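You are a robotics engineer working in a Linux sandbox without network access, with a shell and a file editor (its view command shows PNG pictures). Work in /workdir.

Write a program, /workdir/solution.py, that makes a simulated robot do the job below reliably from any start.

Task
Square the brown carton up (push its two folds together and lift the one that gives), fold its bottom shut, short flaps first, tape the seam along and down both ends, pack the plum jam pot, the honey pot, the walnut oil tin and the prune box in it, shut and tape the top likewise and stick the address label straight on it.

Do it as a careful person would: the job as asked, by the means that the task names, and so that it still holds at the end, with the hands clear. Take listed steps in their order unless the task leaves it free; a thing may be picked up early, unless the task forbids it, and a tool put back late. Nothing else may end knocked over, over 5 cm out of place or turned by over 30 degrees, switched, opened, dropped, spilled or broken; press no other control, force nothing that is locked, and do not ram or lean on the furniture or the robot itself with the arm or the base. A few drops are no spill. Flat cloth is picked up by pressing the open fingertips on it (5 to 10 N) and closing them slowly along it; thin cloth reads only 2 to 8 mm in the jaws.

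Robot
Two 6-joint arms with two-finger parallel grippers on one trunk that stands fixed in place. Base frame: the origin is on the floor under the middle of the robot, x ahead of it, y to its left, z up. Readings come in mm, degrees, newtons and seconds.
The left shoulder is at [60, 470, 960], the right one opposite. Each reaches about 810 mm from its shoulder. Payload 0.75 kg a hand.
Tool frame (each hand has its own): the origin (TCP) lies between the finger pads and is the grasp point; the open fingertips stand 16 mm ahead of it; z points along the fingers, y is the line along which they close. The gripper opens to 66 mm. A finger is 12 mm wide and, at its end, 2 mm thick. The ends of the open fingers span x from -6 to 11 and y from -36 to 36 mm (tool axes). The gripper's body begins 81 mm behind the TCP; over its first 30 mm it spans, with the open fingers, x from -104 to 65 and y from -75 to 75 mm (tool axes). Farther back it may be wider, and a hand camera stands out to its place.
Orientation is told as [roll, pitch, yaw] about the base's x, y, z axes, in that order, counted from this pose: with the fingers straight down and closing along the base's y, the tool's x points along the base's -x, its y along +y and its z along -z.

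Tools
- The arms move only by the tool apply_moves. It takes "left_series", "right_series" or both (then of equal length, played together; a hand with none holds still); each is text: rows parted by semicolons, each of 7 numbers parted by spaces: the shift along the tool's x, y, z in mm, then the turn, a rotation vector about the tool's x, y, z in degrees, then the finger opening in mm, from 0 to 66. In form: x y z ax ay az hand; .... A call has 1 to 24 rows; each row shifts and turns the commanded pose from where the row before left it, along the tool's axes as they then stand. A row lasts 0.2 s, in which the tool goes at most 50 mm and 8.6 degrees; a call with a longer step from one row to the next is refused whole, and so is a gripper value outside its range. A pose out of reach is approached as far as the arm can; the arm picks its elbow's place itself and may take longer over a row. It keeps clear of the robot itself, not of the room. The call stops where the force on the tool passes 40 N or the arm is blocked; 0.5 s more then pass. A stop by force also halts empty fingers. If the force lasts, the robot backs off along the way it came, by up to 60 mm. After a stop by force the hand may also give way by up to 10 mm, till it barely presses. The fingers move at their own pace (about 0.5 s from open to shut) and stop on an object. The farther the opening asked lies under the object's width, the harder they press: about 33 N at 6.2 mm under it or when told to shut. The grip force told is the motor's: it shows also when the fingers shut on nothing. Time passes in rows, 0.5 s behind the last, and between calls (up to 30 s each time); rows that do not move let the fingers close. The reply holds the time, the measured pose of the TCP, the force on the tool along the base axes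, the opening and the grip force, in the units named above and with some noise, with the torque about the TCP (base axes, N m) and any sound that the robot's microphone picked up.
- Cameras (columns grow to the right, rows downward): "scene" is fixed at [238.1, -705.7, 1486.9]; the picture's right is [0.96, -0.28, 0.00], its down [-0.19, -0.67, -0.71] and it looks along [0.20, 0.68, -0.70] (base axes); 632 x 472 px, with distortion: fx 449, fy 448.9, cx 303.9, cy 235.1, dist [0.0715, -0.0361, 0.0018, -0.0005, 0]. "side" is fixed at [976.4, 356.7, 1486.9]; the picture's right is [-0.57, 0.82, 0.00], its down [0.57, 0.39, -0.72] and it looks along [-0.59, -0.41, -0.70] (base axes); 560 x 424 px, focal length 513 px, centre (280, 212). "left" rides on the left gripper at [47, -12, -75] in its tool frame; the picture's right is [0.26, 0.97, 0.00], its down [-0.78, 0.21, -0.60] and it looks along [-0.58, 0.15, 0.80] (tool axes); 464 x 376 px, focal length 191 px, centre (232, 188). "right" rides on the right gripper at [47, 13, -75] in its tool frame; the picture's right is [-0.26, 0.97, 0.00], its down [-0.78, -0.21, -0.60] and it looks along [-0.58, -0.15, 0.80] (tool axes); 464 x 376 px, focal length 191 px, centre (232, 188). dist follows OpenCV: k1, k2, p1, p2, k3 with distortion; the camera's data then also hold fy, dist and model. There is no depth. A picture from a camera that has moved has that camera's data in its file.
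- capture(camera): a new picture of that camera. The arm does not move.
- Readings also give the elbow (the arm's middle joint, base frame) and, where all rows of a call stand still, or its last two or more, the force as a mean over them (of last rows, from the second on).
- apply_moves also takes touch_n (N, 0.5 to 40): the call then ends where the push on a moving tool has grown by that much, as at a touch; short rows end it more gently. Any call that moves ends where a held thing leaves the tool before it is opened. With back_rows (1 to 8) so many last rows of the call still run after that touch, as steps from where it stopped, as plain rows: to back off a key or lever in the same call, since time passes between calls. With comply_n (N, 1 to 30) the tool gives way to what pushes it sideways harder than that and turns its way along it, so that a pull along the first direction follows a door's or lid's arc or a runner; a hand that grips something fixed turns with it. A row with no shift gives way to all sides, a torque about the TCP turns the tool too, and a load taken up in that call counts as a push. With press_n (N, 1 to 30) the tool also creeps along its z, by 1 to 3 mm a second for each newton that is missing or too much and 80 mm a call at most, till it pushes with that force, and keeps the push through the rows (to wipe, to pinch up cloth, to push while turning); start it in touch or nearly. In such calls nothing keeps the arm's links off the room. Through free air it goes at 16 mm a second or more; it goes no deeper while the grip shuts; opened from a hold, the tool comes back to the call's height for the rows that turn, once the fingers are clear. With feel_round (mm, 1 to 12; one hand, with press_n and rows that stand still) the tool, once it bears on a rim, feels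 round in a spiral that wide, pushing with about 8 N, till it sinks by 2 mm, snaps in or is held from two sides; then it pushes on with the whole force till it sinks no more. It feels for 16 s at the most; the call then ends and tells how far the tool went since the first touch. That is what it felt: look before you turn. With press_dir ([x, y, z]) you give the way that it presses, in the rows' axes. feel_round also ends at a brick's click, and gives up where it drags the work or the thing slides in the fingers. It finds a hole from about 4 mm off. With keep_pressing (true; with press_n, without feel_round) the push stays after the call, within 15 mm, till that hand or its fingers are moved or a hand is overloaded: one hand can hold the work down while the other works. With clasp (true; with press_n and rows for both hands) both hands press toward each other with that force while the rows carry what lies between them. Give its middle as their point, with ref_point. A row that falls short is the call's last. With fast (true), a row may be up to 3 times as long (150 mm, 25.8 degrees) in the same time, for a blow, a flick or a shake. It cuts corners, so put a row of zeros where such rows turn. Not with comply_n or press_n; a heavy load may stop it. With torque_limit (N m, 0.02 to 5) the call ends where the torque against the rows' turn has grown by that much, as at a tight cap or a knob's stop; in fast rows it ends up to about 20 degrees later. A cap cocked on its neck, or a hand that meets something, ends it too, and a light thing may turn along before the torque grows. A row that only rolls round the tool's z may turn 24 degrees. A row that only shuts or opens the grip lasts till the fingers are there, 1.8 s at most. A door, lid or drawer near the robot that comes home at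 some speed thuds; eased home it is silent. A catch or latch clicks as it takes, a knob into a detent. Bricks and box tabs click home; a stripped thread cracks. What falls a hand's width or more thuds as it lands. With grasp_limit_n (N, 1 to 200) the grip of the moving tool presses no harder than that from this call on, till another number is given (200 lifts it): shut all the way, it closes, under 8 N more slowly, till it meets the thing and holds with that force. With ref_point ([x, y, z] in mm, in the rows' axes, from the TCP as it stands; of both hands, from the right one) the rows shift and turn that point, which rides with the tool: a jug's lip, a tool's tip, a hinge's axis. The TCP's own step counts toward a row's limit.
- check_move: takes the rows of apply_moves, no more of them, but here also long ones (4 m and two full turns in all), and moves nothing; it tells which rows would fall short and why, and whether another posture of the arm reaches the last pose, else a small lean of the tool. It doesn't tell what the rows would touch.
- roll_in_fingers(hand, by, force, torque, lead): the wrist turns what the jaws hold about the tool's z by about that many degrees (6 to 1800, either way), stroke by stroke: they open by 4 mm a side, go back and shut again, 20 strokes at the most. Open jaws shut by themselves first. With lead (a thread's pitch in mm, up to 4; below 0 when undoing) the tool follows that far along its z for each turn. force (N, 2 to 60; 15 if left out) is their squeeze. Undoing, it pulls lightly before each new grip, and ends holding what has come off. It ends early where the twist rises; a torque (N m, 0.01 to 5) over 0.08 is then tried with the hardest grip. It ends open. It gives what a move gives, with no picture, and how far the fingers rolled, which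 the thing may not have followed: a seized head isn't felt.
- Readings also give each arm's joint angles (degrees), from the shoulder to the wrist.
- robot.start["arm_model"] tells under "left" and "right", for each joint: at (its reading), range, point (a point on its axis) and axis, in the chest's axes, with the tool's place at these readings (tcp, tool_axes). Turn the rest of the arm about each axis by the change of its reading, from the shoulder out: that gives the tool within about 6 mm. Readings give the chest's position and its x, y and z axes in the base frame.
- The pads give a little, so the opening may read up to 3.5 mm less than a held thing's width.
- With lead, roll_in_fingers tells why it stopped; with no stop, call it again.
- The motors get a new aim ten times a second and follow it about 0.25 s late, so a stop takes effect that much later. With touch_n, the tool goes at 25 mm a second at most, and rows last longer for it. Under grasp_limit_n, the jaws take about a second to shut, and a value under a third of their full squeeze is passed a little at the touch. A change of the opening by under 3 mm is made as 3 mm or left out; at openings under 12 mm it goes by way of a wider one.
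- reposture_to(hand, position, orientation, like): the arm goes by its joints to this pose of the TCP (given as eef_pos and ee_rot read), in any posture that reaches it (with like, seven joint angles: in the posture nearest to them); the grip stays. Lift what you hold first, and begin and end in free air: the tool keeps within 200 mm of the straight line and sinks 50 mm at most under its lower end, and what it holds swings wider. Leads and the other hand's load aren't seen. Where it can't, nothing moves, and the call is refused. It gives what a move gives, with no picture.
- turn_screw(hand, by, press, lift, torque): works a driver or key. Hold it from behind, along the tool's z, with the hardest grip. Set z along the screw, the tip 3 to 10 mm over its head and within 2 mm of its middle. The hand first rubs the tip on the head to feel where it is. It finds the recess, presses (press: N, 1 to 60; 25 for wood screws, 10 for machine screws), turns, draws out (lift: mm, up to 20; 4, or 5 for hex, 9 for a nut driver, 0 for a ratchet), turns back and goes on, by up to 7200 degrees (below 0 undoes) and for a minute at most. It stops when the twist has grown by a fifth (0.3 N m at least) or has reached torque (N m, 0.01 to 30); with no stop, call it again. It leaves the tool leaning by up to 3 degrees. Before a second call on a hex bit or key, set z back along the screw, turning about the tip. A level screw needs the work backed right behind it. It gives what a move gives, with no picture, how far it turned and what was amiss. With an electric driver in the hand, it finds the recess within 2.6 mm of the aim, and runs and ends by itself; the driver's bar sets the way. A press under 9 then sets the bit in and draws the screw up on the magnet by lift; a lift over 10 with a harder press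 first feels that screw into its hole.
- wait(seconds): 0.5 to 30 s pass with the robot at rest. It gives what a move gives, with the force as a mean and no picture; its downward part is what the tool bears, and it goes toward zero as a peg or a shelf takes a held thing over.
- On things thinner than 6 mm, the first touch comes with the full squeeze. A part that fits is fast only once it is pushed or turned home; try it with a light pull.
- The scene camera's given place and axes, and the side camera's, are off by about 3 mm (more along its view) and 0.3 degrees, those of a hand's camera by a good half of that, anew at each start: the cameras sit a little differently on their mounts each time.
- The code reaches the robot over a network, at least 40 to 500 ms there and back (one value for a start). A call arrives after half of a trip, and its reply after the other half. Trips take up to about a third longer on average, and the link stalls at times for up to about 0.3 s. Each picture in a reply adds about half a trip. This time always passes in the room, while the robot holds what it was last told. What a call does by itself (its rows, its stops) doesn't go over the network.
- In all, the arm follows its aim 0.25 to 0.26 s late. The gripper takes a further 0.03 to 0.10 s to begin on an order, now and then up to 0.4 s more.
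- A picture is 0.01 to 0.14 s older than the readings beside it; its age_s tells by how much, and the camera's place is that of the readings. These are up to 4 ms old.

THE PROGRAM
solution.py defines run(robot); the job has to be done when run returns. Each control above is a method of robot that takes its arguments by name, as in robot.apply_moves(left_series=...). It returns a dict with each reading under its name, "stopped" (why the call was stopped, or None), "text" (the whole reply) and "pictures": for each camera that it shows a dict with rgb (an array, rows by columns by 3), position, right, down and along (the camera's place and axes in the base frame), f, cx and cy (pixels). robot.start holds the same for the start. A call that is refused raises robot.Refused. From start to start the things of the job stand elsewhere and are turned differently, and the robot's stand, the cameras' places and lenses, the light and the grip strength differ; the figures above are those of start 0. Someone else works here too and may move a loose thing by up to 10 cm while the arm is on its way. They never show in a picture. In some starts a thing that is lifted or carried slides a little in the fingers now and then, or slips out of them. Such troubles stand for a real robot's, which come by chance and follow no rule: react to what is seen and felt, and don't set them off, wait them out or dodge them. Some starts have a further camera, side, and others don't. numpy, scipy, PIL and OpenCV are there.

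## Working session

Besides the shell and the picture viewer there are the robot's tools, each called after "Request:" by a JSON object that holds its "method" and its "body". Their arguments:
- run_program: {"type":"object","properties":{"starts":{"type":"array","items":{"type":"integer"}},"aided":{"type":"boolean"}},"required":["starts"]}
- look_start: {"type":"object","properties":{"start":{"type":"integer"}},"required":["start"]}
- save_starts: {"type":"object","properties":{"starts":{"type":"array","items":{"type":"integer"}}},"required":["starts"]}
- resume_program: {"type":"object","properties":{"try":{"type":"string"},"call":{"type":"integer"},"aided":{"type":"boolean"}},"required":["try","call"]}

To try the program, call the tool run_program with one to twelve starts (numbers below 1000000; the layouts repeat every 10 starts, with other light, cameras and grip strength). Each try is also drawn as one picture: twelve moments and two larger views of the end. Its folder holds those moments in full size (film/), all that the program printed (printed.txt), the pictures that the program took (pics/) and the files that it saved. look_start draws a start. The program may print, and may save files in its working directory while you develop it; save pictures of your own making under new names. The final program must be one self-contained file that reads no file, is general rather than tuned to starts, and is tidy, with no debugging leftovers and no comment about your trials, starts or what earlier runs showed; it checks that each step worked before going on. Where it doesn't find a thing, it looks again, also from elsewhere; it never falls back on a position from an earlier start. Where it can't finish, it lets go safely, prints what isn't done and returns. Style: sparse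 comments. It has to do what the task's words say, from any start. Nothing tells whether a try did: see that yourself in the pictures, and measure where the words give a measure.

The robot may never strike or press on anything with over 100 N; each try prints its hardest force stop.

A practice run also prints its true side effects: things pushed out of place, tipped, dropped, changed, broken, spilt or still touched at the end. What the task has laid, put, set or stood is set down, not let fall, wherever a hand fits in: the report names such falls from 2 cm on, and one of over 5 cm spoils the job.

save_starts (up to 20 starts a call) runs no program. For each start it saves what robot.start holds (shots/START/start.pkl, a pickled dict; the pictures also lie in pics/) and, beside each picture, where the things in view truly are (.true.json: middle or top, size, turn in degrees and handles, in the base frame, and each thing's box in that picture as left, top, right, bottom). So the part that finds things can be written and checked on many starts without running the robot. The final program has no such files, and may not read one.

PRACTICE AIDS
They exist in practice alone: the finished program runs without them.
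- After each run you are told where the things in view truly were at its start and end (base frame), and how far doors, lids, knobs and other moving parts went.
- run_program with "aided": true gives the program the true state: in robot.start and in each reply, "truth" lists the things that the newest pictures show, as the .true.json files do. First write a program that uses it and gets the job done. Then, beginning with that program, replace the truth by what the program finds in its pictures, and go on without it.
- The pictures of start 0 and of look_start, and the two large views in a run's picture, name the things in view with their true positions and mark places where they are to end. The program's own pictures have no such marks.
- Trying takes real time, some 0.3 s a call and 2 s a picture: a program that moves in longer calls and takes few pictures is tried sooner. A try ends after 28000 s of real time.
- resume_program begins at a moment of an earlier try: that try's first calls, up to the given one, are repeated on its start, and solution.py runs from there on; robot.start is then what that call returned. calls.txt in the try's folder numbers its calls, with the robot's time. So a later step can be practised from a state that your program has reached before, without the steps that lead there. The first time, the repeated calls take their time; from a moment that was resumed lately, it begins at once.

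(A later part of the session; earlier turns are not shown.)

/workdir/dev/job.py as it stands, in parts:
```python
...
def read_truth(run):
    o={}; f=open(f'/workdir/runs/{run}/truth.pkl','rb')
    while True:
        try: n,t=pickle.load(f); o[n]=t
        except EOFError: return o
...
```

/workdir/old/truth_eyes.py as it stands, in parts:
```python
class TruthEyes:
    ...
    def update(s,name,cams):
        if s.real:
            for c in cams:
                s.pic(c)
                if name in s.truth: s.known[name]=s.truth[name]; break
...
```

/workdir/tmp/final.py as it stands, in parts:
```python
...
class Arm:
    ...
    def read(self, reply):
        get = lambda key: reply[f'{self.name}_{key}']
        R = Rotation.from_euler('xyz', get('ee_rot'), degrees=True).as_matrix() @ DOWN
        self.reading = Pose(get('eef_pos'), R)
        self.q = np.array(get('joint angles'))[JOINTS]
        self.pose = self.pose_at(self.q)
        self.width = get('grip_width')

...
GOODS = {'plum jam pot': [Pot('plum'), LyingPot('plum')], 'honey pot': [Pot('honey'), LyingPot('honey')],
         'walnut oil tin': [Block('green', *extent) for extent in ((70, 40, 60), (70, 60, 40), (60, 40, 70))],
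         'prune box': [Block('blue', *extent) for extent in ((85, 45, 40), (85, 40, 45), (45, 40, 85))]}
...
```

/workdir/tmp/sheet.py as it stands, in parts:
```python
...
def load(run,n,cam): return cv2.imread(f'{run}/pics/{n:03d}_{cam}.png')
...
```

```bash
cd /workdir && for s in 308 303 318 311 312 314 315 319 320 326 327 329; do echo == $s $(grep -m1 cameras runs/094_start$s/dev.txt); grep -E "INJECT|FALSE|AGAIN|UNSEEN|REVISED|TAPED|LABEL|BAD|LOST" runs/094_start$s/dev.txt | cut -c1-165; done
```

```text
== 308 cameras ['scene', 'side'] blind True
L102 raise_flap:87 q0.55 n76 err[-0.0, 0.4, -2.7] yaw-0.6 tilt2 sh-0.0  worst12 BAD
L132 open_sleeve:110 q0.60 n88 err[0.7, 0.2, -4.8] yaw-0.2 tilt3 sh-0.4  worst12 BAD
L179 stand_up:147 q0.51 n70 err[-0.1, -0.6, -0.3] yaw0.7 tilt0 sh-0.1 {'rb': 7} worst10 BAD
L184 take_flap:33 q0.45 n61 err[-0.7, -0.4, -0.3] yaw0.8 tilt0 sh-0.2 {'rb': 7} worst10 BAD
L230 fold_short_flaps:76 q0.55 n112 err[-0.5, 1.1, 0.1] yaw-0.0 tilt0 sh-0.2 {'rb': 7} worst10 BAD
L275 fold_first_flap:118 q0.32/0.32 n20 err[-4.9, 2.1, 0.2] yaw-0.1 tilt0 sh-0.3 {'fb': 6, 'lb': -6, 'rb': -6} worst11 BAD
L304 fold_second_flap:133 q0.35/0.35 n37 err[1.5, 1.1, 0.2] yaw0.5 tilt0 sh1.1 {'ft': 4, 'bt': -5} worst10 BAD
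TAPED418 True [[0.74], [0.77], [0.79], [0.62], [0.78, 0.77]]
L660 fold_first_flap:118 q0.41/0.41 n27 err[-0.9, -1.6, 0.1] yaw-0.1 tilt0 sh0.3 {'lt': -6, 'rt': -5} worst9 BAD
TAPED797 True [[0.77, 0.77, 0.45], [0.77, 0.75], [0.77, 0.7], [0.56], [0.77, 0.75]]
LABEL821 (array([-0.3, -0. ,  0. ]), np.float64(-0.4))
== 303 cameras ['scene', 'side'] blind True
L98 raise_flap:87 q0.57 n78 err[0.6, 1.1, -1.7] yaw-0.9 tilt2 sh-0.0  worst10 BAD
L128 open_sleeve:110 q0.61 n91 err[1.2, 0.7, -5.8] yaw-0.2 tilt3 sh-0.6  worst13 BAD
L158 open_sleeve:121 q0.66 n86 err[2.7, 1.2, -3.3] yaw0.4 tilt2 sh0.0 {'bb': -4, 'rb': 7} worst11 BAD
L166 open_sleeve:123 q0.64 n117 err[2.2, 1.0, -4.4] yaw0.4 tilt3 sh0.3 {'bb': -6, 'rb': 7} worst12 BAD
L175 stand_up:147 q0.55 n87 err[1.5, -0.8, -1.0] yaw0.2 tilt1 sh-0.1 {'rb': 7} worst12 BAD
L180 take_flap:33 q0.55 n84 err[0.6, -0.8, -1.1] yaw0.6 tilt1 sh-0.0 {'rb': 7} worst12 BAD
L218 make_square:174 q0.61 n123 err[-1.5, 0.5, 0.2] yaw-0.3 tilt0 sh-0.0 {'rb': 7} worst9 BAD
L226 fold_short_flaps:76 q0.68 n138 err[-0.8, 0.2, 0.1] yaw-0.1 tilt0 sh-0.1 {'rb': 7} worst9 BAD
L272 fold_first_flap:118 q0.45/0.49 n34 err[-0.5, 1.7, 0.2] yaw-0.2 tilt0 sh0.5 {'lb': -6, 'rb': -5} worst9 BAD
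TAPED411 True [[0.75], [0.79], [0.81], [0.61], [0.77, 0.8]]
FALSE717 take_gun []
TAPED806 True [[0.76, 0.77, 0.43], [0.74, 0.74], [0.68, 0.63], [0.57], [0.8, 0.77]]
LABEL830 (array([-0.7,  0.8,  0. ]), np.float64(-0.3))
== 318 cameras ['scene', 'side'] blind True
L102 raise_flap:87 q0.49 n54 err[-1.4, -5.7, -2.4] yaw-1.9 tilt3 sh-0.0  worst15 BAD
L132 open_sleeve:110 q0.60 n73 err[2.8, -1.9, -5.1] yaw0.2 tilt3 sh-0.5  worst12 BAD
L162 open_sleeve:121 q0.64 n90 err[0.7, -3.2, -4.3] yaw0.5 tilt3 sh1.4 {'bb': -6, 'rb': 7} worst14 BAD
L170 open_sleeve:123 q0.57 n89 err[0.1, -3.2, -5.5] yaw1.1 tilt3 sh1.8 {'bb': -7, 'rb': 7} worst17 BAD
L179 stand_up:147 q0.58 n81 err[1.6, -2.4, -0.6] yaw-0.5 tilt1 sh0.8 {'bb': 13, 'rb': 7} worst13 BAD
L184 take_flap:33 q0.50 n70 err[0.8, -1.7, -0.7] yaw0.6 tilt1 sh-0.3 {'bb': 13, 'rb': 7} worst15 BAD
L222 make_square:174 q0.58 n98 err[0.3, -0.2, 0.2] yaw0.4 tilt0 sh-0.7 {'rb': 6} worst9 BAD
L276 fold_first_flap:118 q0.48 n38 err[-0.6, 1.3, 0.3] yaw0.5 tilt0 sh-1.0 {'fb': 4, 'lb': -6, 'rb': -6} worst9 BAD
INJECT 316 ('hold_seam', 90, -1)
FALSE316 hold_seam []
AGAIN323 fold_long_flaps:154 q0.53 n108 err[0.5, -0.6, 0.2] yaw0.7 tilt0 sh-0.7  worst3 
FALSE323 fold_long_flaps []
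L347 fold_first_flap:118 q0.49 n45 err[1.1, -0.4, 0.2] yaw1.6 tilt0 sh-2.1 {'fb': -38} worst51 BAD
TAPED487 True [[0.69], [0.69, 0.72], [0.69], [0.6], [0.79]]
L647 stow:99 q0.59 n137 err[0.0, -1.0, 0.1] yaw0.4 tilt0 sh0.3 {'bt': 7} worst11 BAD
L664 lower_in:80 q0.60 n149 err[-0.9, -0.2, 0.1] yaw0.1 tilt0 sh0.0 {'bt': 10} worst14 BAD
L676 stow:99 q0.59 n150 err[-0.3, -0.1, 0.1] yaw0.1 tilt0 sh-0.1 {'bt': 11} worst14 BAD
L684 fold_short_flaps:76 q0.50 n77 err[-1.2, 0.3, 0.1] yaw-0.0 tilt0 sh0.6 {'bt': 11} worst14 BAD
L700 fold_short_flaps:81 q0.60 n105 err[-0.8, -1.0, 0.2] yaw-0.1 tilt0 sh0.0 {'bt': 9} worst12 BAD
L714 fold_first_flap:114 q0.60 n62 err[-0.1, -0.8, 0.2] yaw0.6 tilt0 sh0.9 {'bt': 8} worst12 BAD
L730 fold_first_flap:118 q0.52 n36 err[-0.5, -1.1, 0.2] yaw0.6 tilt0 sh1.3 {'bt': 7, 'lt': -6, 'rt': -5} worst10 BAD
TAPED865 True [[0.69, 0.77, 0.45], [0.7, 0.73], [0.66], [0.56], [0.78]]
LABEL889 (array([-1.2,  0. ,  0. ]), np.float64(-0.0))
== 311 cameras ['scene', 'side'] blind False
L102 raise_flap:87 q0.57 n135 err[-1.3, -0.8, -2.4] yaw0.5 tilt2 sh-0.0  worst12 BAD
L135 open_sleeve:110 q0.62 n142 err[0.0, 0.3, -4.6] yaw0.0 tilt3 sh-0.2 {'bb': -4} worst13 BAD
L166 open_sleeve:121 q0.71 n165 err[-0.5, 0.3, -2.8] yaw0.2 tilt2 sh-0.2 {'bb': -5, 'rb': 7} worst9 BAD
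L175 open_sleeve:123 q0.66 n192 err[-1.1, -0.9, -3.6] yaw0.6 tilt2 sh0.5 {'bb': -7, 'rb': 7} worst10 BAD
L185 stand_up:147 q0.66 n163 err[-0.2, 0.1, -0.2] yaw0.0 tilt0 sh0.6 {'rb': 7} worst10 BAD
L191 take_flap:33 q0.62 n152 err[-0.3, 0.0, -0.4] yaw0.0 tilt1 sh0.5 {'rb': 7} worst10 BAD
L231 make_square:174 q0.65 n186 err[-1.2, 0.6, 0.2] yaw0.0 tilt0 sh0.3 {'rb': 7} worst9 BAD
L240 fold_short_flaps:76 q0.63 n179 err[-0.8, 1.0, 0.1] yaw-0.0 tilt0 sh-0.2 {'rb': 7} worst10 BAD
INJECT 431 ('is_taped', -1)
TAPED442 True [[0.51, 0.71], [0.65, 0.7], [0.68], [0.59], [0.79]]
INJECT 752 ('hold_seam', 90, 1)
FALSE752 hold_seam []
AGAIN760 fold_long_flaps:154 q0.59 n146 err[-1.6, -0.6, 0.2] yaw-0.0 tilt0 sh-1.1  worst6 
FALSE760 fold_long_flaps []
L786 fold_first_flap:118 q0.51 n68 err[-1.4, -0.2, 0.3] yaw-0.2 tilt0 sh-1.7 {'bt': -35} worst47 BAD
TAPED928 True [[0.8, 0.28, 0.78, 0.51], [0.72, 0.05, 0.74], [0.74, -0.1, 0.65], [0.57], [0.82, 0.77]]
LABEL959 (array([-0.5, -0.2,  0. ]), np.float64(-0.4))
== 312 cameras ['scene', 'side'] blind True
L98 raise_flap:87 q0.55 n72 err[1.7, 2.0, -2.4] yaw-1.3 tilt3 sh0.0  worst14 BAD
L128 open_sleeve:110 q0.63 n93 err[1.7, 0.5, -4.9] yaw-0.4 tilt3 sh-0.3 {'bb': -6} worst12 BAD
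L158 open_sleeve:121 q0.64 n87 err[0.3, 0.2, -3.3] yaw0.4 tilt2 sh-0.1 {'bb': -5, 'rb': 8} worst10 BAD
L166 open_sleeve:123 q0.61 n109 err[-0.0, -1.9, -4.1] yaw0.6 tilt3 sh1.6 {'bb': -6, 'rb': 8} worst13 BAD
L175 stand_up:147 q0.50 n81 err[2.2, -2.4, -0.8] yaw-1.8 tilt1 sh2.0 {'bb': 17, 'rb': 8} worst20 BAD
L180 take_flap:33 q0.55 n80 err[-1.3, -1.1, -1.1] yaw0.8 tilt1 sh0.3 {'bb': 17, 'rb': 8} worst21 BAD
L197 squeeze:161 q0.51 n63 err[-0.2, -1.6, 0.7] yaw0.9 tilt2 sh-1.5 {'bb': 6, 'rb': 8} worst9 BAD
L218 make_square:174 q0.51 n101 err[-2.1, -0.7, 0.2] yaw0.3 tilt0 sh0.2 {'rb': 8} worst9 BAD
L226 fold_short_flaps:76 q0.58 n120 err[-1.9, -0.1, 0.1] yaw0.2 tilt0 sh0.0 {'rb': 8} worst9 BAD
L270 fold_first_flap:118 q0.56 n38 err[-2.8, 0.4, 0.3] yaw-0.0 tilt0 sh0.8 {'lb': -7, 'rb': -6} worst11 BAD
INJECT 270 ('fold_first_flap', 48, -1)
FALSE271 fold_first_flap []
AGAIN278 fold_long_flaps:154 q0.57 n88 err[-1.6, -1.3, 0.2] yaw-0.7 tilt0 sh1.2 {'bb': 31, 'lb': 4} worst41 BAD
L291 come_to_ends:59 q0.56 n96 err[-2.2, -1.2, 0.1] yaw0.1 tilt0 sh0.1 {'bb': 34} worst45 BAD
L303 centre:94 q0.59 n111 err[-2.1, -1.2, 0.1] yaw0.1 tilt0 sh0.0 {'bb': 35} worst46 BAD
FALSE303 fold_long_flaps []
L320 fold_first_flap:114 q0.49 n55 err[-1.0, -0.5, 0.1] yaw0.6 tilt0 sh-0.1 {'bb': 34} worst46 BAD
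L334 fold_first_flap:118 q0.47 n30 err[-2.9, 0.1, 0.3] yaw-0.3 tilt0 sh1.2 {'bb': -5, 'lb': -7, 'rb': -6} worst11 BAD
TAPED476 True [[0.8], [0.8], [0.81], [0.6], [0.78, 0.79]]
FALSE559 lower_in ['plum jam pot']
FALSE559 lower_in ['plum jam pot']
FALSE570 pack ['plum jam pot']
L615 lower_in:80 q0.55 n100 err[-1.6, -2.9, 0.2] yaw0.3 tilt0 sh-0.1 {'lt': 5} worst9 BAD
L627 stow:99 q0.53 n109 err[-1.5, -2.1, 0.2] yaw0.6 tilt0 sh-0.2 {'lt': 5} worst10 BAD
L657 stow:99 q0.53 n105 err[-2.3, -2.3, 0.2] yaw0.3 tilt0 sh0.3 {'lt': 5} worst10 BAD
L674 lower_in:80 q0.53 n97 err[-2.3, -0.8, 0.2] yaw0.0 tilt0 sh0.3 {'lt': 6} worst10 BAD
L686 stow:99 q0.51 n99 err[-2.0, -0.3, 0.2] yaw0.0 tilt0 sh0.0 {'lt': 7} worst11 BAD
L740 fold_first_flap:118 q0.47 n26 err[2.0, 4.6, 0.2] yaw0.3 tilt0 sh-0.1 {'lt': -6} worst9 BAD
INJECT 769 ('fold_second_flap', 90, 1)
FALSE770 fold_second_flap []
TAPED896 True [[0.8, 0.74, 0.49], [0.79, 0.72], [0.78, 0.64], [0.59], [0.79, 0.77]]
LABEL921 (array([-1.1, -0.1,  0. ]), np.float64(-0.3))
== 314 cameras ['scene', 'side'] blind False
L102 raise_flap:87 q0.55 n95 err[0.6, -3.5, -2.7] yaw-0.8 tilt3 sh0.0  worst13 BAD
L135 open_sleeve:110 q0.62 n100 err[0.6, -1.7, -5.0] yaw-0.2 tilt3 sh-0.1 {'bb': -6} worst13 BAD
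L175 open_sleeve:123 q0.68 n160 err[-0.2, -1.2, -3.9] yaw0.7 tilt2 sh0.1 {'bb': -4, 'rb': 7} worst11 BAD
L184 stand_up:147 q0.56 n105 err[0.5, -2.8, -0.5] yaw-0.5 tilt0 sh0.2 {'bb': 11, 'rb': 7} worst12 BAD
L190 take_flap:33 q0.49 n93 err[0.1, -1.7, -0.7] yaw-0.1 tilt1 sh0.3 {'bb': 11, 'rb': 7} worst11 BAD
L208 squeeze:161 q0.57 n110 err[-0.7, -1.4, 2.8] yaw-0.2 tilt0 sh-0.3 {'bb': 6, 'rb': 7} worst10 BAD
L230 make_square:174 q0.62 n125 err[-1.2, -0.5, 0.2] yaw-0.2 tilt0 sh-0.3 {'rb': 7} worst9 BAD
L286 fold_first_flap:118 q0.56 n74 err[-1.3, -0.7, 0.2] yaw-0.3 tilt0 sh-0.1 {'lb': -7, 'rb': -7} worst10 BAD
TAPED436 True [[0.78, 0.78], [0.79, 0.73], [0.75], [0.6], [0.72, 0.8]]
L696 fold_first_flap:118 q0.50 n52 err[-1.8, -2.0, 0.2] yaw-0.4 tilt0 sh0.1 {'lt': -7, 'rt': -6} worst10 BAD
INJECT 696 ('fold_first_flap', 48, 1)
FALSE697 fold_first_flap []
AGAIN705 fold_long_flaps:154 q0.53 n108 err[-0.9, -0.8, 0.2] yaw-0.7 tilt0 sh0.4 {'ft': 35} worst47 BAD
REVISED705 fold_long_flaps:155 ('front', 1) 47->12
FALSE705 fold_long_flaps []
INJECT 874 ('is_taped', 1)
TAPED878 True [[0.73, 0.65], [0.7, 0.02], [0.59], [0.55], [0.76]]
LABEL902 (array([ 1.1, -2.1,  0. ]), np.float64(-2.1))
== 315 cameras ['scene', 'side'] blind False
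L107 raise_flap:87 q0.53 n102 err[-1.8, -1.5, -2.2] yaw-0.0 tilt2 sh-0.0  worst12 BAD
L140 open_sleeve:110 q0.60 n122 err[-0.8, -1.0, -4.7] yaw0.6 tilt2 sh-0.2  worst12 BAD
L171 open_sleeve:121 q0.63 n163 err[-0.0, 0.1, -1.7] yaw0.3 tilt2 sh0.7 {'rb': 7} worst9 BAD
L188 stand_up:147 q0.55 n144 err[-0.8, -1.2, -0.1] yaw-0.1 tilt0 sh-0.6 {'rb': 7} worst9 BAD
L194 take_flap:33 q0.53 n128 err[-0.2, -0.8, -0.3] yaw-0.1 tilt0 sh-0.6 {'rb': 7} worst10 BAD
L212 squeeze:161 q0.49 n107 err[0.6, -1.0, 1.2] yaw0.6 tilt1 sh-0.3 {'rb': 7} worst10 BAD
L243 fold_short_flaps:76 q0.51 n133 err[-1.1, 0.2, 0.1] yaw0.1 tilt0 sh-0.4 {'fb': 6, 'rb': 7} worst9 BAD
INJECT 323 ('fold_second_flap', 90, -1)
FALSE324 fold_second_flap []
L341 fold_second_flap:133 q0.50 n134 err[-1.2, 0.4, 0.5] yaw-1.1 tilt0 sh1.2 {'bt': -8} worst13 BAD
TAPED458 True [[0.76, -0.32], [0.71, -0.49], [0.66, -0.36], [0.47, 0.61], [0.83]]
L724 fold_first_flap:118 q0.53 n73 err[-1.0, 0.6, 0.2] yaw-0.1 tilt0 sh-0.3 {'lt': -7, 'rt': -6} worst10 BAD
INJECT 734 ('fold_first_flap', 90, 1)
FALSE734 fold_first_flap []
AGAIN742 fold_long_flaps:154 q0.65 n186 err[-0.8, 0.2, 0.2] yaw-0.4 tilt0 sh-0.2  worst4 
FALSE742 fold_long_flaps []
TAPED911 True [[0.73, -0.27, 0.74, 0.36], [0.72, -0.39, 0.71], [0.63, -0.3, 0.65], [0.41, 0.6], [0.77]]
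LABEL936 (array([-1.3,  0.2,  0. ]), np.float64(-0.1))
== 319 cameras ['scene', 'side'] blind True
L105 raise_flap:87 q0.47 n47 err[1.8, 0.1, -1.8] yaw0.3 tilt2 sh-0.0  worst10 BAD
L135 open_sleeve:110 q0.61 n80 err[1.5, -2.0, -3.2] yaw-0.6 tilt2 sh-0.3  worst10 BAD
L165 open_sleeve:121 q0.68 n86 err[0.1, 0.1, -1.9] yaw0.2 tilt1 sh-0.3 {'rb': 8} worst10 BAD
L173 open_sleeve:123 q0.68 n132 err[-0.2, -0.8, -2.9] yaw0.4 tilt2 sh0.1 {'bb': -5, 'rb': 8} worst9 BAD
L181 stand_up:147 q0.55 n115 err[0.6, 0.1, -0.1] yaw-0.1 tilt0 sh0.0 {'rb': 8} worst11 BAD
L186 take_flap:33 q0.51 n102 err[0.1, 0.4, -0.4] yaw0.1 tilt0 sh-0.3 {'rb': 8} worst12 BAD
L203 squeeze:161 q0.49 n73 err[-0.9, 3.1, 1.5] yaw-0.6 tilt1 sh1.7 {'rb': 8} worst19 BAD
L224 make_square:174 q0.54 n122 err[-0.6, 0.1, 0.2] yaw0.1 tilt0 sh0.6 {'fb': 8, 'rb': 8} worst11 BAD
L232 fold_short_flaps:76 q0.56 n127 err[-0.3, -0.3, 0.1] yaw0.1 tilt0 sh0.9 {'fb': 7, 'rb': 8} worst11 BAD
L246 fold_short_flaps:81 q0.56 n135 err[0.5, -0.6, 0.1] yaw-0.4 tilt0 sh1.2 {'fb': 7} worst10 BAD
L260 fold_first_flap:114 q0.59 n82 err[-0.2, 0.1, 0.2] yaw0.3 tilt0 sh-0.4 {'fb': 7} worst9 BAD
L276 fold_first_flap:118 q0.52 n49 err[-2.0, 2.9, 0.3] yaw-0.9 tilt0 sh0.6 {'ft': 4, 'fb': 15, 'lb': -7, 'rb': -6} worst18 BAD
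L285 fold_first_flap:124 q0.62 n93 err[0.1, 0.6, 0.2] yaw-0.4 tilt0 sh1.0 {'fb': 7} worst10 BAD
L304 fold_second_flap:133 q0.44/0.44 n58 err[0.2, -0.1, 0.2] yaw0.7 tilt0 sh0.1 {'ft': 4, 'bt': -6} worst9 BAD
INJECT 414 ('is_taped', -1)
TAPED425 True [[0.41, 0.73], [0.66, 0.73], [0.7], [0.57], [0.81]]
L670 fold_first_flap:118 q0.53 n46 err[-0.5, 1.3, 0.2] yaw0.0 tilt0 sh0.2 {'lt': -7, 'rt': -6} worst10 BAD
INJECT 805 ('is_taped', 1)
TAPED809 True [[0.76, 0.67], [0.73, 0.26], [0.64, 0.17], [0.55], [0.77]]
LABEL832 (array([0.6, 2.1, 0. ]), np.float64(0.4))
== 320 cameras ['scene', 'side'] blind False
L103 raise_flap:87 q0.59 n107 err[-2.2, -1.1, -2.5] yaw0.5 tilt3 sh-0.0  worst13 BAD
L136 open_sleeve:110 q0.56 n113 err[-0.0, -0.6, -4.6] yaw0.3 tilt3 sh-0.2 {'bb': -6} worst12 BAD
L176 open_sleeve:123 q0.59 n146 err[-0.5, -1.0, -3.1] yaw0.4 tilt2 sh0.9 {'bb': -6, 'rb': 7} worst9 BAD
L186 stand_up:147 q0.56 n160 err[-0.2, -0.4, 0.2] yaw0.1 tilt0 sh0.3 {'bb': 15, 'rb': 7} worst20 BAD
L192 take_flap:33 q0.52 n147 err[-0.3, -0.3, 0.2] yaw0.2 tilt0 sh0.3 {'bb': 15, 'rb': 7} worst20 BAD
L232 make_square:174 q0.53 n171 err[-0.7, -0.5, 0.2] yaw0.0 tilt0 sh0.5 {'rb': 7} worst9 BAD
L289 fold_first_flap:118 q0.54 n105 err[0.1, 0.7, 0.3] yaw0.1 tilt0 sh0.8 {'lb': -7, 'rb': -6} worst9 BAD
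INJECT 299 ('fold_first_flap', 90, -1)
FALSE299 fold_first_flap []
AGAIN307 fold_long_flaps:154 q0.66 n200 err[-0.2, -0.0, 0.1] yaw0.2 tilt0 sh0.2  worst3 
FALSE307 fold_long_flaps []
TAPED480 True [[0.2], [0.72, 0.11], [0.72, 0.09], [0.65, 0.59], [0.77]]
TAPED890 True [[0.16, 0.77, 0.34], [0.69, 0.05, 0.73], [0.71, 0.05, 0.68], [0.58, 0.6], [0.75]]
LABEL917 (array([-3.3,  0.4,  0. ]), np.float64(-0.5))
== 326 cameras ['scene', 'side'] blind True
L105 raise_flap:87 q0.42/0.42 n29 err[0.7, 2.1, -2.5] yaw-4.0 tilt3 sh-0.0 {'bb': -15} worst21 BAD
L135 open_sleeve:110 q0.63 n64 err[2.8, 1.9, -3.4] yaw-1.4 tilt2 sh-0.3 {'bb': -9} worst12 BAD
L166 open_sleeve:121 q0.65 n50 err[1.3, 0.2, -3.7] yaw0.4 tilt2 sh-1.4 {'rb': 7} worst10 BAD
L174 open_sleeve:123 q0.59 n81 err[-1.1, 0.2, -4.6] yaw-0.3 tilt2 sh-0.3 {'rb': 7} worst12 BAD
L183 stand_up:147 q0.58 n105 err[0.9, 0.5, -1.2] yaw-0.1 tilt1 sh0.5 {'rb': 7} worst12 BAD
L188 take_flap:33 q0.57 n99 err[0.9, 0.2, -1.4] yaw-0.3 tilt1 sh0.9 {'rb': 7} worst12 BAD
L205 squeeze:161 q0.66 n102 err[-0.1, -0.7, 1.2] yaw-0.1 tilt1 sh0.7 {'rb': 7} worst12 BAD
L226 make_square:174 q0.65 n135 err[-1.2, 0.2, 0.2] yaw-0.2 tilt0 sh-0.1 {'rb': 7} worst9 BAD
L234 fold_short_flaps:76 q0.67 n114 err[-0.6, 0.9, 0.1] yaw0.1 tilt0 sh-0.2 {'rb': 7} worst10 BAD
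L278 fold_first_flap:118 q0.57 n61 err[-0.9, 0.3, 0.3] yaw-0.3 tilt0 sh-0.2 {'lb': -7, 'rb': -6} worst9 BAD
TAPED416 True [[0.27], [0.67], [0.67], [0.61], [0.79]]
L658 fold_first_flap:118 q0.56 n57 err[-1.1, 1.1, 0.2] yaw-0.0 tilt0 sh-0.5 {'lt': -8, 'rt': -6} worst10 BAD
TAPED793 True [[0.77, 0.41], [0.74, 0.73], [0.74, 0.66], [0.63], [0.77]]
LABEL818 (array([-3.2,  0.1,  0. ]), np.float64(0.1))
== 327 cameras ['scene', 'side'] blind True
L131 open_sleeve:110 q0.63 n87 err[0.1, -1.5, -5.8] yaw0.8 tilt3 sh-0.2  worst15 BAD
L161 open_sleeve:121 q0.65 n102 err[0.0, 0.7, -2.8] yaw0.0 tilt2 sh0.1 {'bb': -5, 'rb': 7} worst11 BAD
L169 open_sleeve:123 q0.63 n130 err[-1.2, -0.7, -3.4] yaw0.8 tilt3 sh0.9 {'bb': -5, 'rb': 7} worst10 BAD
L178 stand_up:147 q0.66 n120 err[-0.0, -0.3, 0.2] yaw-0.0 tilt0 sh0.4 {'rb': 7} worst10 BAD
L183 take_flap:33 q0.60 n106 err[-0.2, -0.8, -0.1] yaw0.1 tilt0 sh0.5 {'rb': 7} worst10 BAD
L229 fold_short_flaps:76 q0.60 n109 err[-0.7, 0.9, 0.1] yaw0.1 tilt0 sh0.1 {'rb': 7} worst10 BAD
TAPED417 True [[-0.29, 0.73], [-0.5, 0.64, 0.72], [-0.41, 0.67], [0.57, 0.65], [0.8]]
L663 fold_first_flap:118 q0.54 n56 err[-1.2, -0.4, 0.2] yaw0.1 tilt0 sh-0.3 {'lt': -7, 'rt': -5} worst10 BAD
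INJECT 703 ('hold_seam', 90, 1)
FALSE703 hold_seam []
AGAIN710 fold_long_flaps:154 q0.57 n89 err[-1.4, -0.1, 0.2] yaw-0.3 tilt0 sh-1.3  worst6 
FALSE710 fold_long_flaps []
L734 fold_first_flap:118 q0.49 n52 err[-1.1, -0.7, 0.2] yaw0.2 tilt0 sh-0.8 {'bt': -35} worst47 BAD
TAPED867 True [[-0.27, 0.77, 0.54], [-0.43, 0.73], [-0.34, 0.66], [0.36, 0.52], [0.77]]
LABEL892 (array([-2.1, -1.4,  0. ]), np.float64(-0.7))
== 329 cameras ['scene', 'side'] blind True
L105 raise_flap:87 q0.47 n59 err[2.1, -1.5, -2.2] yaw-0.2 tilt2 sh-0.0  worst11 BAD
L135 open_sleeve:110 q0.60 n86 err[1.5, 0.5, -6.8] yaw0.1 tilt3 sh-0.4 {'bb': -7} worst16 BAD
L165 open_sleeve:121 q0.63 n86 err[5.2, 2.1, -3.0] yaw-0.9 tilt2 sh0.2 {'bb': -9, 'rb': 5} worst13 BAD
L172 open_sleeve:123 q0.57 n106 err[1.3, 2.0, -3.8] yaw-0.4 tilt3 sh0.6 {'bb': -11, 'rb': 5} worst12 BAD
L181 stand_up:147 q0.59 n87 err[2.9, -1.0, -1.5] yaw0.1 tilt1 sh0.1 {'bb': 4, 'rb': 5} worst11 BAD
L186 take_flap:33 q0.56 n84 err[1.6, 0.2, -1.4] yaw0.5 tilt1 sh-0.0 {'bb': 5, 'rb': 5} worst11 BAD
L276 fold_first_flap:118 q0.59 n51 err[0.1, 3.8, 0.3] yaw-0.1 tilt0 sh0.6 {'fb': 5, 'lb': -6, 'rb': -5} worst9 BAD
TAPED414 True [[0.78, 0.17], [0.74], [0.77], [0.56], [0.78, 0.79]]
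L470 spread:58 q0.54 n83 err[1.0, 2.3, 0.2] yaw-0.0 tilt0 sh1.4  worst9 BAD
L656 fold_first_flap:118 q0.60 n36 err[0.6, 2.9, 0.2] yaw0.7 tilt0 sh0.5 {'lt': -7, 'rt': -6} worst10 BAD
TAPED793 True [[0.76, 0.76, 0.36], [0.77, 0.71], [0.78, 0.67], [0.6], [0.79, 0.76]]
LABEL817 (array([1.2, 0.2, 0. ]), np.float64(-0.1))
```

```bash
cd /workdir && echo "--303"; grep -v "^      " runs/094_start303/dev.txt | awk '/MARK 6/{f=1} f{print; if(++n>16) exit}' | cut -c1-190; echo "--312"; grep -v "^      " runs/094_start312/dev.txt | grep -B14 -A10 "FALSE570" | cut -c1-170; python - <<'E'
exec(open('/workdir/dev/load.py').read())
for s in (327,329,308):
    T=read_truth(f'094_start{s}'); last={}
    for n in sorted(T): last.update({k:(n,v) for k,v in T[n].items() if k in GOODS})
    print(s,[(k,v['centre'][2],v['tilt']) for k,(n,v) in last.items()])
E
```

```text
--303
MARK 6 shut the top real1707 cpu47 699
MARK - take_gun 699
S704 find:131 tape gun [631.   60.3 769. ] 95 err[1.5, -3.1, 0.0] yaw0.1
S709 close_in:145 tape gun [630.   62.3 769. ] 95 err[0.5, -1.2, 0.0] yaw-0.4
   grip713 take_gun:72 l w22.1
  >> 714 stopped in row 7 (left hand): the held thing left the tool; the comman []
FALSE717 take_gun []
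MARK - take_gun 717
S720 find:131 tape gun [610.1  77.4 769. ] 92 err[-19.4, 13.9, 0.0] yaw-3.6
   MOVED 723 red tape gun [662.0, 216.0, 769.0] [650.0, 229.0, 769.0] 0
S723 close_in:145 tape gun [609.8  78.2 769. ] 92 err[-0.9, -0.4, 0.0] yaw-0.5
   grip728 take_gun:72 l w22.7
MARK - run_tape 729
H735 tape_near_end:103 [182.6  32.5   3.7] g-40.6 w21.6 roller[-148.6   -3.   -35. ] TRUE [183.   34.    3.5] [ -3.7 -40.4   1.3] roller[-147.3   -0.2  -35.3]
  >> 739 None ['heard: rip']
  >> 741 None ['heard: snap, rip']
  >> 742 None ['heard: snap, rip']
--312
L501 roll_over:117 q0.62 n81 err[-2.0, -0.6, 0.2] yaw-0.1 tilt0 sh-1.3  worst4 
MARK 4 turn the carton over real1461 cpu39 502
L511 spread:58 q0.58 n87 err[-1.8, 0.5, 0.1] yaw-0.2 tilt0 sh-0.1  worst3 
L525 spread:63 q0.57 n92 err[-2.1, -0.4, 0.2] yaw-0.1 tilt0 sh0.6  worst4 
L533 spread:58 q0.48 n71 err[-0.8, 0.2, 0.2] yaw0.3 tilt0 sh1.0  worst5 
L547 spread:63 q0.50 n71 err[-0.2, -1.3, 0.2] yaw-0.7 tilt0 sh0.0  worst5 
MARK - pack 548
S553 close_in:145 plum jam pot [632.7 259.3 740. ] 0 err[64.4, 2.5, 0.0] yaw0.0
   lift553 plum jam pot room0 at[632.7 259.3 796. ] yaw157
   grip559 lift:68 l w0.0
FALSE559 lower_in ['plum jam pot']
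FALSE559 lower_in ['plum jam pot']
   MOVED 564 red tape gun [656.0, 211.0, 769.0] [676.0, 203.0, 769.0] 0
FOUND570 plum jam pot lie0 [566.7 256.7 740. ] -0 (array([568.3, 256.8, 771. ]), -178.0, 0)
FALSE570 pack ['plum jam pot']
MARK - pack 571
S574 close_in:145 plum jam pot [569.  256.7 740. ] -0 err[0.7, -0.1, 0.0] yaw0.0
   lift574 plum jam pot room16 at[569.  256.7 796. ] yaw177
   grip580 lift:68 l w50.9
L586 lower_in:80 q0.58 n96 err[-2.2, -1.9, 0.2] yaw0.5 tilt0 sh0.4  worst7 
   MOVED 596 plum jam pot [422.0, 9.0, 948.0] [418.0, 8.0, 774.0] 0
L598 stow:99 q0.54 n101 err[-2.4, -2.2, 0.2] yaw0.5 tilt0 sh0.1  worst9 
MARK - pack 599
S603 close_in:145 honey pot [382.2 349.9 740. ] 0 err[-0.9, -0.4, 0.0] yaw0.0
   lift603 honey pot room62 at[382.2 349.9 796. ] yaw162
327 [('plum jam pot', 776.0, 4), ('honey pot', 774.0, 0), ('walnut oil tin', 777.0, 0), ('prune box', 767.0, 0)]
329 [('plum jam pot', 776.0, 4), ('honey pot', 774.0, 0), ('walnut oil tin', 777.0, 0), ('prune box', 767.0, 0)]
308 [('plum jam pot', 774.0, 0), ('honey pot', 774.0, 0), ('walnut oil tin', 777.0, 0), ('prune box', 767.0, 0)]
```

```bash
cd /workdir && sed -n '1,/def stand_up/p' src/g_square.py; cat src/k_pack.py
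```

```text
BACK, FRONT = ('back', BOTTOM), ('front', BOTTOM)
CREASE = Pose(-HEIGHT / 2 * Z, axes(Y, x=Z))
OPENING_PLACE = Pose((420, 25, TABLE + 2))
SQUEEZING_PLACE = Pose((420, -30, TABLE), rot_z(43))
STATIONS = {BOTTOM: Pose((378, 40, TABLE), rot_z(45)), TOP: Pose((397, 28, TABLE), rot_z(52))}


class Squaring:
    """Opens the flat carton and leaves it square at the station, bottom up."""

    @property
    def crease(self):
        """Frame of the lying carton's lowest bottom crease: x toward its top, y toward its left fold."""
        return self.carton.wall('front') @ CREASE

    def lying(self, crease, shear, fold):
        carton = self.carton.but(shear=shear, folds={BACK: fold})
        return carton.but(crease @ (carton.wall('front') @ CREASE).inv @ carton.pose)

    def fallen(self, crease):
        """The ways in which the sleeve may lie when its flap has left the hand."""
        return [self.lying(crease, shear, -46) for shear in (2, 20, 40, 66)]

    def standing(self, place, shear, back, front=0.0, gap=0.0):
        return Carton(place @ Pose(R=rot_x(180)), shear, {BACK: back, FRONT: front}).resting(gap)

    def holds_card(self, arm):
        return 1.2 < arm.width < 5.5

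    def take_flap(self, arm, grasp, grip=36):
        """Grips the flap that `grasp` tells for a carton."""
        for _ in range(3):
            self.come_to(lambda: {arm: (grip, [grasp(self.carton).ahead(-60), grasp(self.carton)])})
            self.lead({arm: [grasp(self.carton).ahead(-back) for back in (52, 40, 18)]}, speed=12)
            self.settle({arm: grasp(self.carton)}, tolerance=3, tries=2)
            self.set_grip(arm, 0)
            if self.holds_card(arm):
                return
            self.let_go(arm)
        raise Failure(f'the {arm.name} hand cannot grip the flap')

    def let_go(self, *arms):
        self.follow({arm: (arm.aim, 40, 0 * Z) for arm in arms}, rest=2)
        self.follow({arm: arm.aim.ahead(-60) for arm in arms}, speed=12)

    def hold_flat(self):
        """Presses a left fingertip on the carton, after sliding it to where there is room to open it."""
        left = self.left
        spot = lambda crease, up: at_tip(crease @ vec(62, -88, 9 + up), axes(heading(-60, -48), x=heading(210)))
        self.come_to(lambda: {left: (0, [spot(self.crease, 70), spot(self.crease, 0), spot(OPENING_PLACE, 0)])})
        start = self.crease
        self.lead({left: [spot(start, 40), spot(start, 12), (spot(start, 2), 0, -3 * Z), (spot(start, 0), 0, -6 * Z)]})
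        goal = Pose(OPENING_PLACE.p, start.R)
        if start.gap(goal)[0] > 15:
            self.lead({left: [spot(each, 0) for each in dense([start, goal], 15)[1:]]}, free=Z, limit=25)
            self.carton = self.lying(goal, self.carton.shear, 0)
        self.press({left: -10 * Z}, rest=1)
        self.look()

    def catch_flap(self, height):
        """Slides the right hand's lower finger under the upper bottom flap, lifts it and grips it."""
        left, right = self.left, self.right
        finger = lambda out, up: self.crease @ Pose.placing(TIP + 34 * Y, vec(-out, -127, up), rot_y(38) @ axes(X, x=-Y))
        under = lambda angle, radius: finger(radius * cosd(angle), 6 + radius * sind(angle))
        self.approach(right, OPEN, [finger(95, 70), finger(88, height), under(36, 42)])
        self.lead({right: [finger(92, 25), finger(90, 10)]}, speed=15)
        self.settle({right: finger(87, height)})
        self.move(right, right.aim + 20 * self.crease.R[:, 0], speed=4, rest=2)
        anchor = Pose((*left.pose.p[:2], left.aim.p[2]), left.aim.R), 0, self.crease.R @ vec(-2.5, 0, -10)
        arc = [under(*each) for each in ((4, 68), (10, 64), (20, 61), (30, 58), (38, 55), (40, 48), (40, 44))]
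        self.lead({left: [anchor] * len(arc), right: arc}, free=Z)
        self.move(right, [(right.aim @ Pose((0, 31 * k, 0)), OPEN * (1 - k)) for k in (0.25, 0.5, 0.75, 1)], speed=4, rest=3)
        return self.holds_card(right)

    def raise_flap(self):
        """Leaves the upper bottom flap standing up, as a handle."""
        left, right = self.left, self.right
        self.hold_flat()
        for height in (2, 0.5, 3.5, 2):
            if self.catch_flap(height):
                break
            self.let_go(right)
            self.look()
        else:
            raise Failure('no finger gets under the flap')
        self.move(left, [(left.aim + 25 * Z, 0, 0 * Z), left.aim + vec(-20, 120, 120)], speed=15)
        self.look(self.carton.but(folds={BACK: -38}))
        along, _, radius = self.carton.flap(*BACK).inv @ (right.pose @ TIP)
        bent = lambda fold, push: (self.lying(OPENING_PLACE, 2, fold).grasp(*BACK, along, radius, -1), 0, -push * Z)
        self.lead({right: [bent(*each) for each in ((-45, 0), (-60, 2), (-75, 4), (-90, 5), (-98, 5), (-75, 2), (-55, 0), (-48, 0))]})
        self.let_go(right)
        self.look(self.lying(OPENING_PLACE, 2, -46))
        self.review(BACK)
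        return self.carton.folds[BACK] < -25

    def by_back_flap(self, carton):
        return carton.grasp(*BACK, -62, 44, -1, -16)

    def by_front_flap(self, carton):
        return carton.grasp(*FRONT, -75, 44, 1, -18)

    def onto_front_flap(self, carton):
        return self.by_front_flap(carton.but(folds={FRONT: min(carton.folds[FRONT], -12)}))

    def open_sleeve(self):
        """The left hand pins the side on the table; the right lifts the free fold and pushes it toward the other."""
        left, right = self.left, self.right
        self.take_flap(right, self.by_back_flap)
        self.lead({right: [self.by_back_flap(self.lying(OPENING_PLACE, 2, -50))] * 2})
        self.look(self.lying(OPENING_PLACE, 2, -50))
        crease = self.crease
        pin = lambda out, left_by, up, slope: crease @ at_tip(vec(-out, left_by - 68, up), axes(heading(-8, -slope), x=-Y))
        self.approach(left, 0, [pin(100, 60, 110, 52), pin(85, 10, 45, 55), pin(50, 0, 2, 45)])
        self.lead({left: [pin(85, 10, 45, 55), pin(62, 0, 20, 47), pin(50, 0, 8, 45), pin(50, 0, 8, 45)]}, speed=12)
        self.move(left, (left.aim - 6 * Z, 0, -7 * Z), rest=1)  # a flatter or harder fingertip digs into the card
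        opened = lambda shear: self.by_back_flap(self.lying(crease, shear, -50))
        self.lead({right: [opened(shear) for shear in (6, 12, 20, 30, 40, 50, 62, 75, 88, 100, 112, 120, 120)]}, limit=25)
        self.move(right, [opened(shear) for shear in (105, 90, 78, 68)], speed=10, rest=1)
        self.move(left, [(pin(50, 0, 10, 45), 0, 0 * Z), pin(50, 0, 22, 45)], rest=1)
        self.lead({left: [pin(62, 0, 33, 47), pin(82, 0, 44, 55), pin(100, 5, 56, 60), pin(102, 80, 66, 60)]}, speed=12)
        self.look(self.lying(crease, 66, -50))
        self.park(left)
        if not (self.holds_card(right) and self.look() and self.carton.shear > 45):
            self.let_go(right)
            self.look_again(*self.fallen(crease))
            if self.carton.shear <= 45:
                return False
            self.take_flap(right, self.by_back_flap)
        return True

    def stand_up(self):
# Where each thing goes, along and across the seam, and the turns and leans with which the hand fits in there.
SLOTS = {'plum jam pot': (6, -41, [(85, 18)]), 'honey pot': (6, 41, [(90, -13)]),
         'walnut oil tin': (70, 0, [(180, 14), (0, -13)]), 'prune box': (-63, 0, [(0, 14), (180, -11)])}
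ASIDE = Pose((422, -57, TABLE), rot_z(52))


class Packing:
    def raised(self, pose, up):
        """The pose this much higher, leaning toward the left shoulder if the arm would be stretched."""
        pose += up * Z
        return self.left.within_reach(pose, 565 if up > 80 else 575, unit(np.cross(Z, self.left.shoulder - pose.p)), pose.p)

    def over_slot(self, name, hold, up, footing=None):
        return self.raised((footing or self.footing) @ Pose((*SLOTS[name][:2], FLOOR)) @ hold, up)

    def packing_route(self, name, pick, hold):
        return [pick + 70 * Z, pick, self.raised(pick, 190)] + [self.over_slot(name, hold, up, STATIONS[TOP]) for up in (175, 120, 0)]

    def picks(self, name, place):
        """Poses that take the thing with room for the hand and the least tilt, each with its pose in the slot."""
        left, thing, holds, tilts = self.left, self.kinds[name], {}, {}
        left.grip = min(OPEN, thing.width + (12 if self.carton.contains(place) else 22))
        self.things.pop(name, None)
        possible = [tilt for tilt in (0, 8, -8, 15, -15) if left.grip * cosd(tilt) > thing.width + 5]
        for tilt, (turn, lean) in itertools.product(possible, SLOTS[name][2]):
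            hold = Pose(thing.grip_height * Z, axes(vec(-sind(lean), 0, -cosd(lean)), x=X))
            for angle in STATIONS[TOP].yaw + turn + np.arange(-120, 121, 20) if isinstance(thing, Pot) else place.yaw + vec(0, 180):
                pick, stowed = Pose(place.p, rot_z(angle)) @ hold.turned(tilt * X, hold @ (12 * Z)), Pose(R=rot_z(turn)) @ hold
                if left.can_follow(self.packing_route(name, pick, stowed)):
                    holds[pick], tilts[pick] = stowed, abs(tilt)
        picks = self.roomy(left, holds, 16, 120)
        return {pick: holds[pick] for pick in picks if tilts[pick] == tilts[picks[0]]}

    def cramped(self, name, place):
        """Whether the thing lies in or by the carton and leaves the hand no room."""
        near = distance(place.p + 100 * Z, self.things['carton']) < 120
        return near and self.room(self.left, next(iter(self.picks(name, place))), 120) < 3

    def make_way(self, place):
        self.centre(place)
        self.park(self.right)

    def reach_for(self, name):
        """Brings the hand over the thing. Returns the pose that takes it and the pose in its slot."""
        holds = {}

        def routes(place):
            behind = (place.p - self.footing.p) @ (ASIDE.p - self.footing.p) < 0
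            if behind and not self.carton.contains(place) and self.cramped(name, place):
                self.make_way(ASIDE)
            holds.clear()
            holds.update(self.picks(name, place))
            return [self.packing_route(name, *each) for each in holds.items()]

        pick = self.close_in(self.left, name, routes)[1]
        return pick, holds[min(holds, key=lambda each: each.gap(pick)[1])]

    def holds_good(self):
        return len(self.left.load) and self.left.width > 15

    def lift(self, name, pick):
        left, thing = self.left, self.kinds[name]
        self.lead({left: [pick + up * Z for up in (65, 45)]})
        self.settle({left: pick + 30 * Z}, tolerance=2, tries=3)
        self.lead({left: pick + 11 * Z})
        if left.pose.p[2] < pick.p[2] + 18:
            self.lead({left: pick})
        if left.pose.p[2] < pick.p[2] + 10 and self.set_grip(left, 0) and abs(left.width - thing.width) < 7:
            (frame, half), = thing.bulk
            left.load = pick.inv @ self.places[name] @ frame @ block(*zip(-half, half), step=30)
        for route in (pick + 25 * Z, [pick + 70 * Z, self.raised(pick, 190)]):
            if self.holds_good():
                self.move(left, route, speed=25)

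    def lower_in(self, name, hold):
        """Returns whether the thing has come down on the carton's floor."""
        left, over = self.left, lambda up: self.over_slot(name, hold, up)
        if self.holds_good():
            self.move(left, over(175), speed=25)
            self.look()
        for heights, speed in (((120,), 25), ((90, 76, 74), 15), ((45, 20), 10)):
            if self.holds_good():
                self.lead({left: [over(up) for up in heights]}, speed=speed)
        if self.holds_good() and left.pose.p[2] < over(40).p[2]:
            self.settle({left: over(1)}, tolerance=3, tries=3)
        if self.holds_good() and left.pose.p[2] > over(22).p[2]:
            self.move(left, [left.aim + 40 * Z, over(120), over(175)], speed=15)
            return False
        return self.holds_good()

    def release(self):
        left = self.left
        self.set_grip(left, min(OPEN, left.width + 10))
        left.unload()

    def stow(self, name, place):
        self.things.pop(name, None)
        self.contents += [(self.carton.pose.inv @ place @ frame, half) for frame, half in self.kinds[name].bulk]
        self.look()

    def pack(self, name, home):
        """One go at packing a thing. If it does not go in, it is put down at `home`."""
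        left, place = self.left, self.places[name]
        if self.carton.contains(place) and self.cramped(name, place):
            self.stow(name, place)
            return True
        pick, hold = self.reach_for(name)
        self.lift(name, pick)
        with contextlib.suppress(Failure):
            if self.holds_good():
                self.make_way(STATIONS[TOP])
            if self.lower_in(name, hold) or self.lower_in(name, hold):
                self.release()
                self.move(left, [left.aim + 30 * Z] + [self.over_slot(name, hold, up) for up in (100, 150)], speed=15, rest=1)
                self.stow(name, self.footing @ Pose((*SLOTS[name][:2], FLOOR), rot_z(hold.yaw)))
                return True
        if self.holds_good():
            down = pick + (home.p - self.places[name].p)
            self.travel(left, [down + 120 * Z, down])
            self.lead({left: [down + up * Z for up in (60, 25, 8, 0)]})
        self.release()
        under = Pose(left.pose.p)
        self.move(left, left.aim + max(0, TABLE + 220 - left.aim.p[2]) * Z, speed=15)
        self.note(name, under)
        self.find(name)
        return False

    def pack_all(self):
        self.spread_flaps()
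        for name in GOODS:
            self.make_way(STATIONS[TOP])
            home = self.places[name]
            persist(lambda: self.pack(name, home), f'the {name} does not get into the carton', 4)
```

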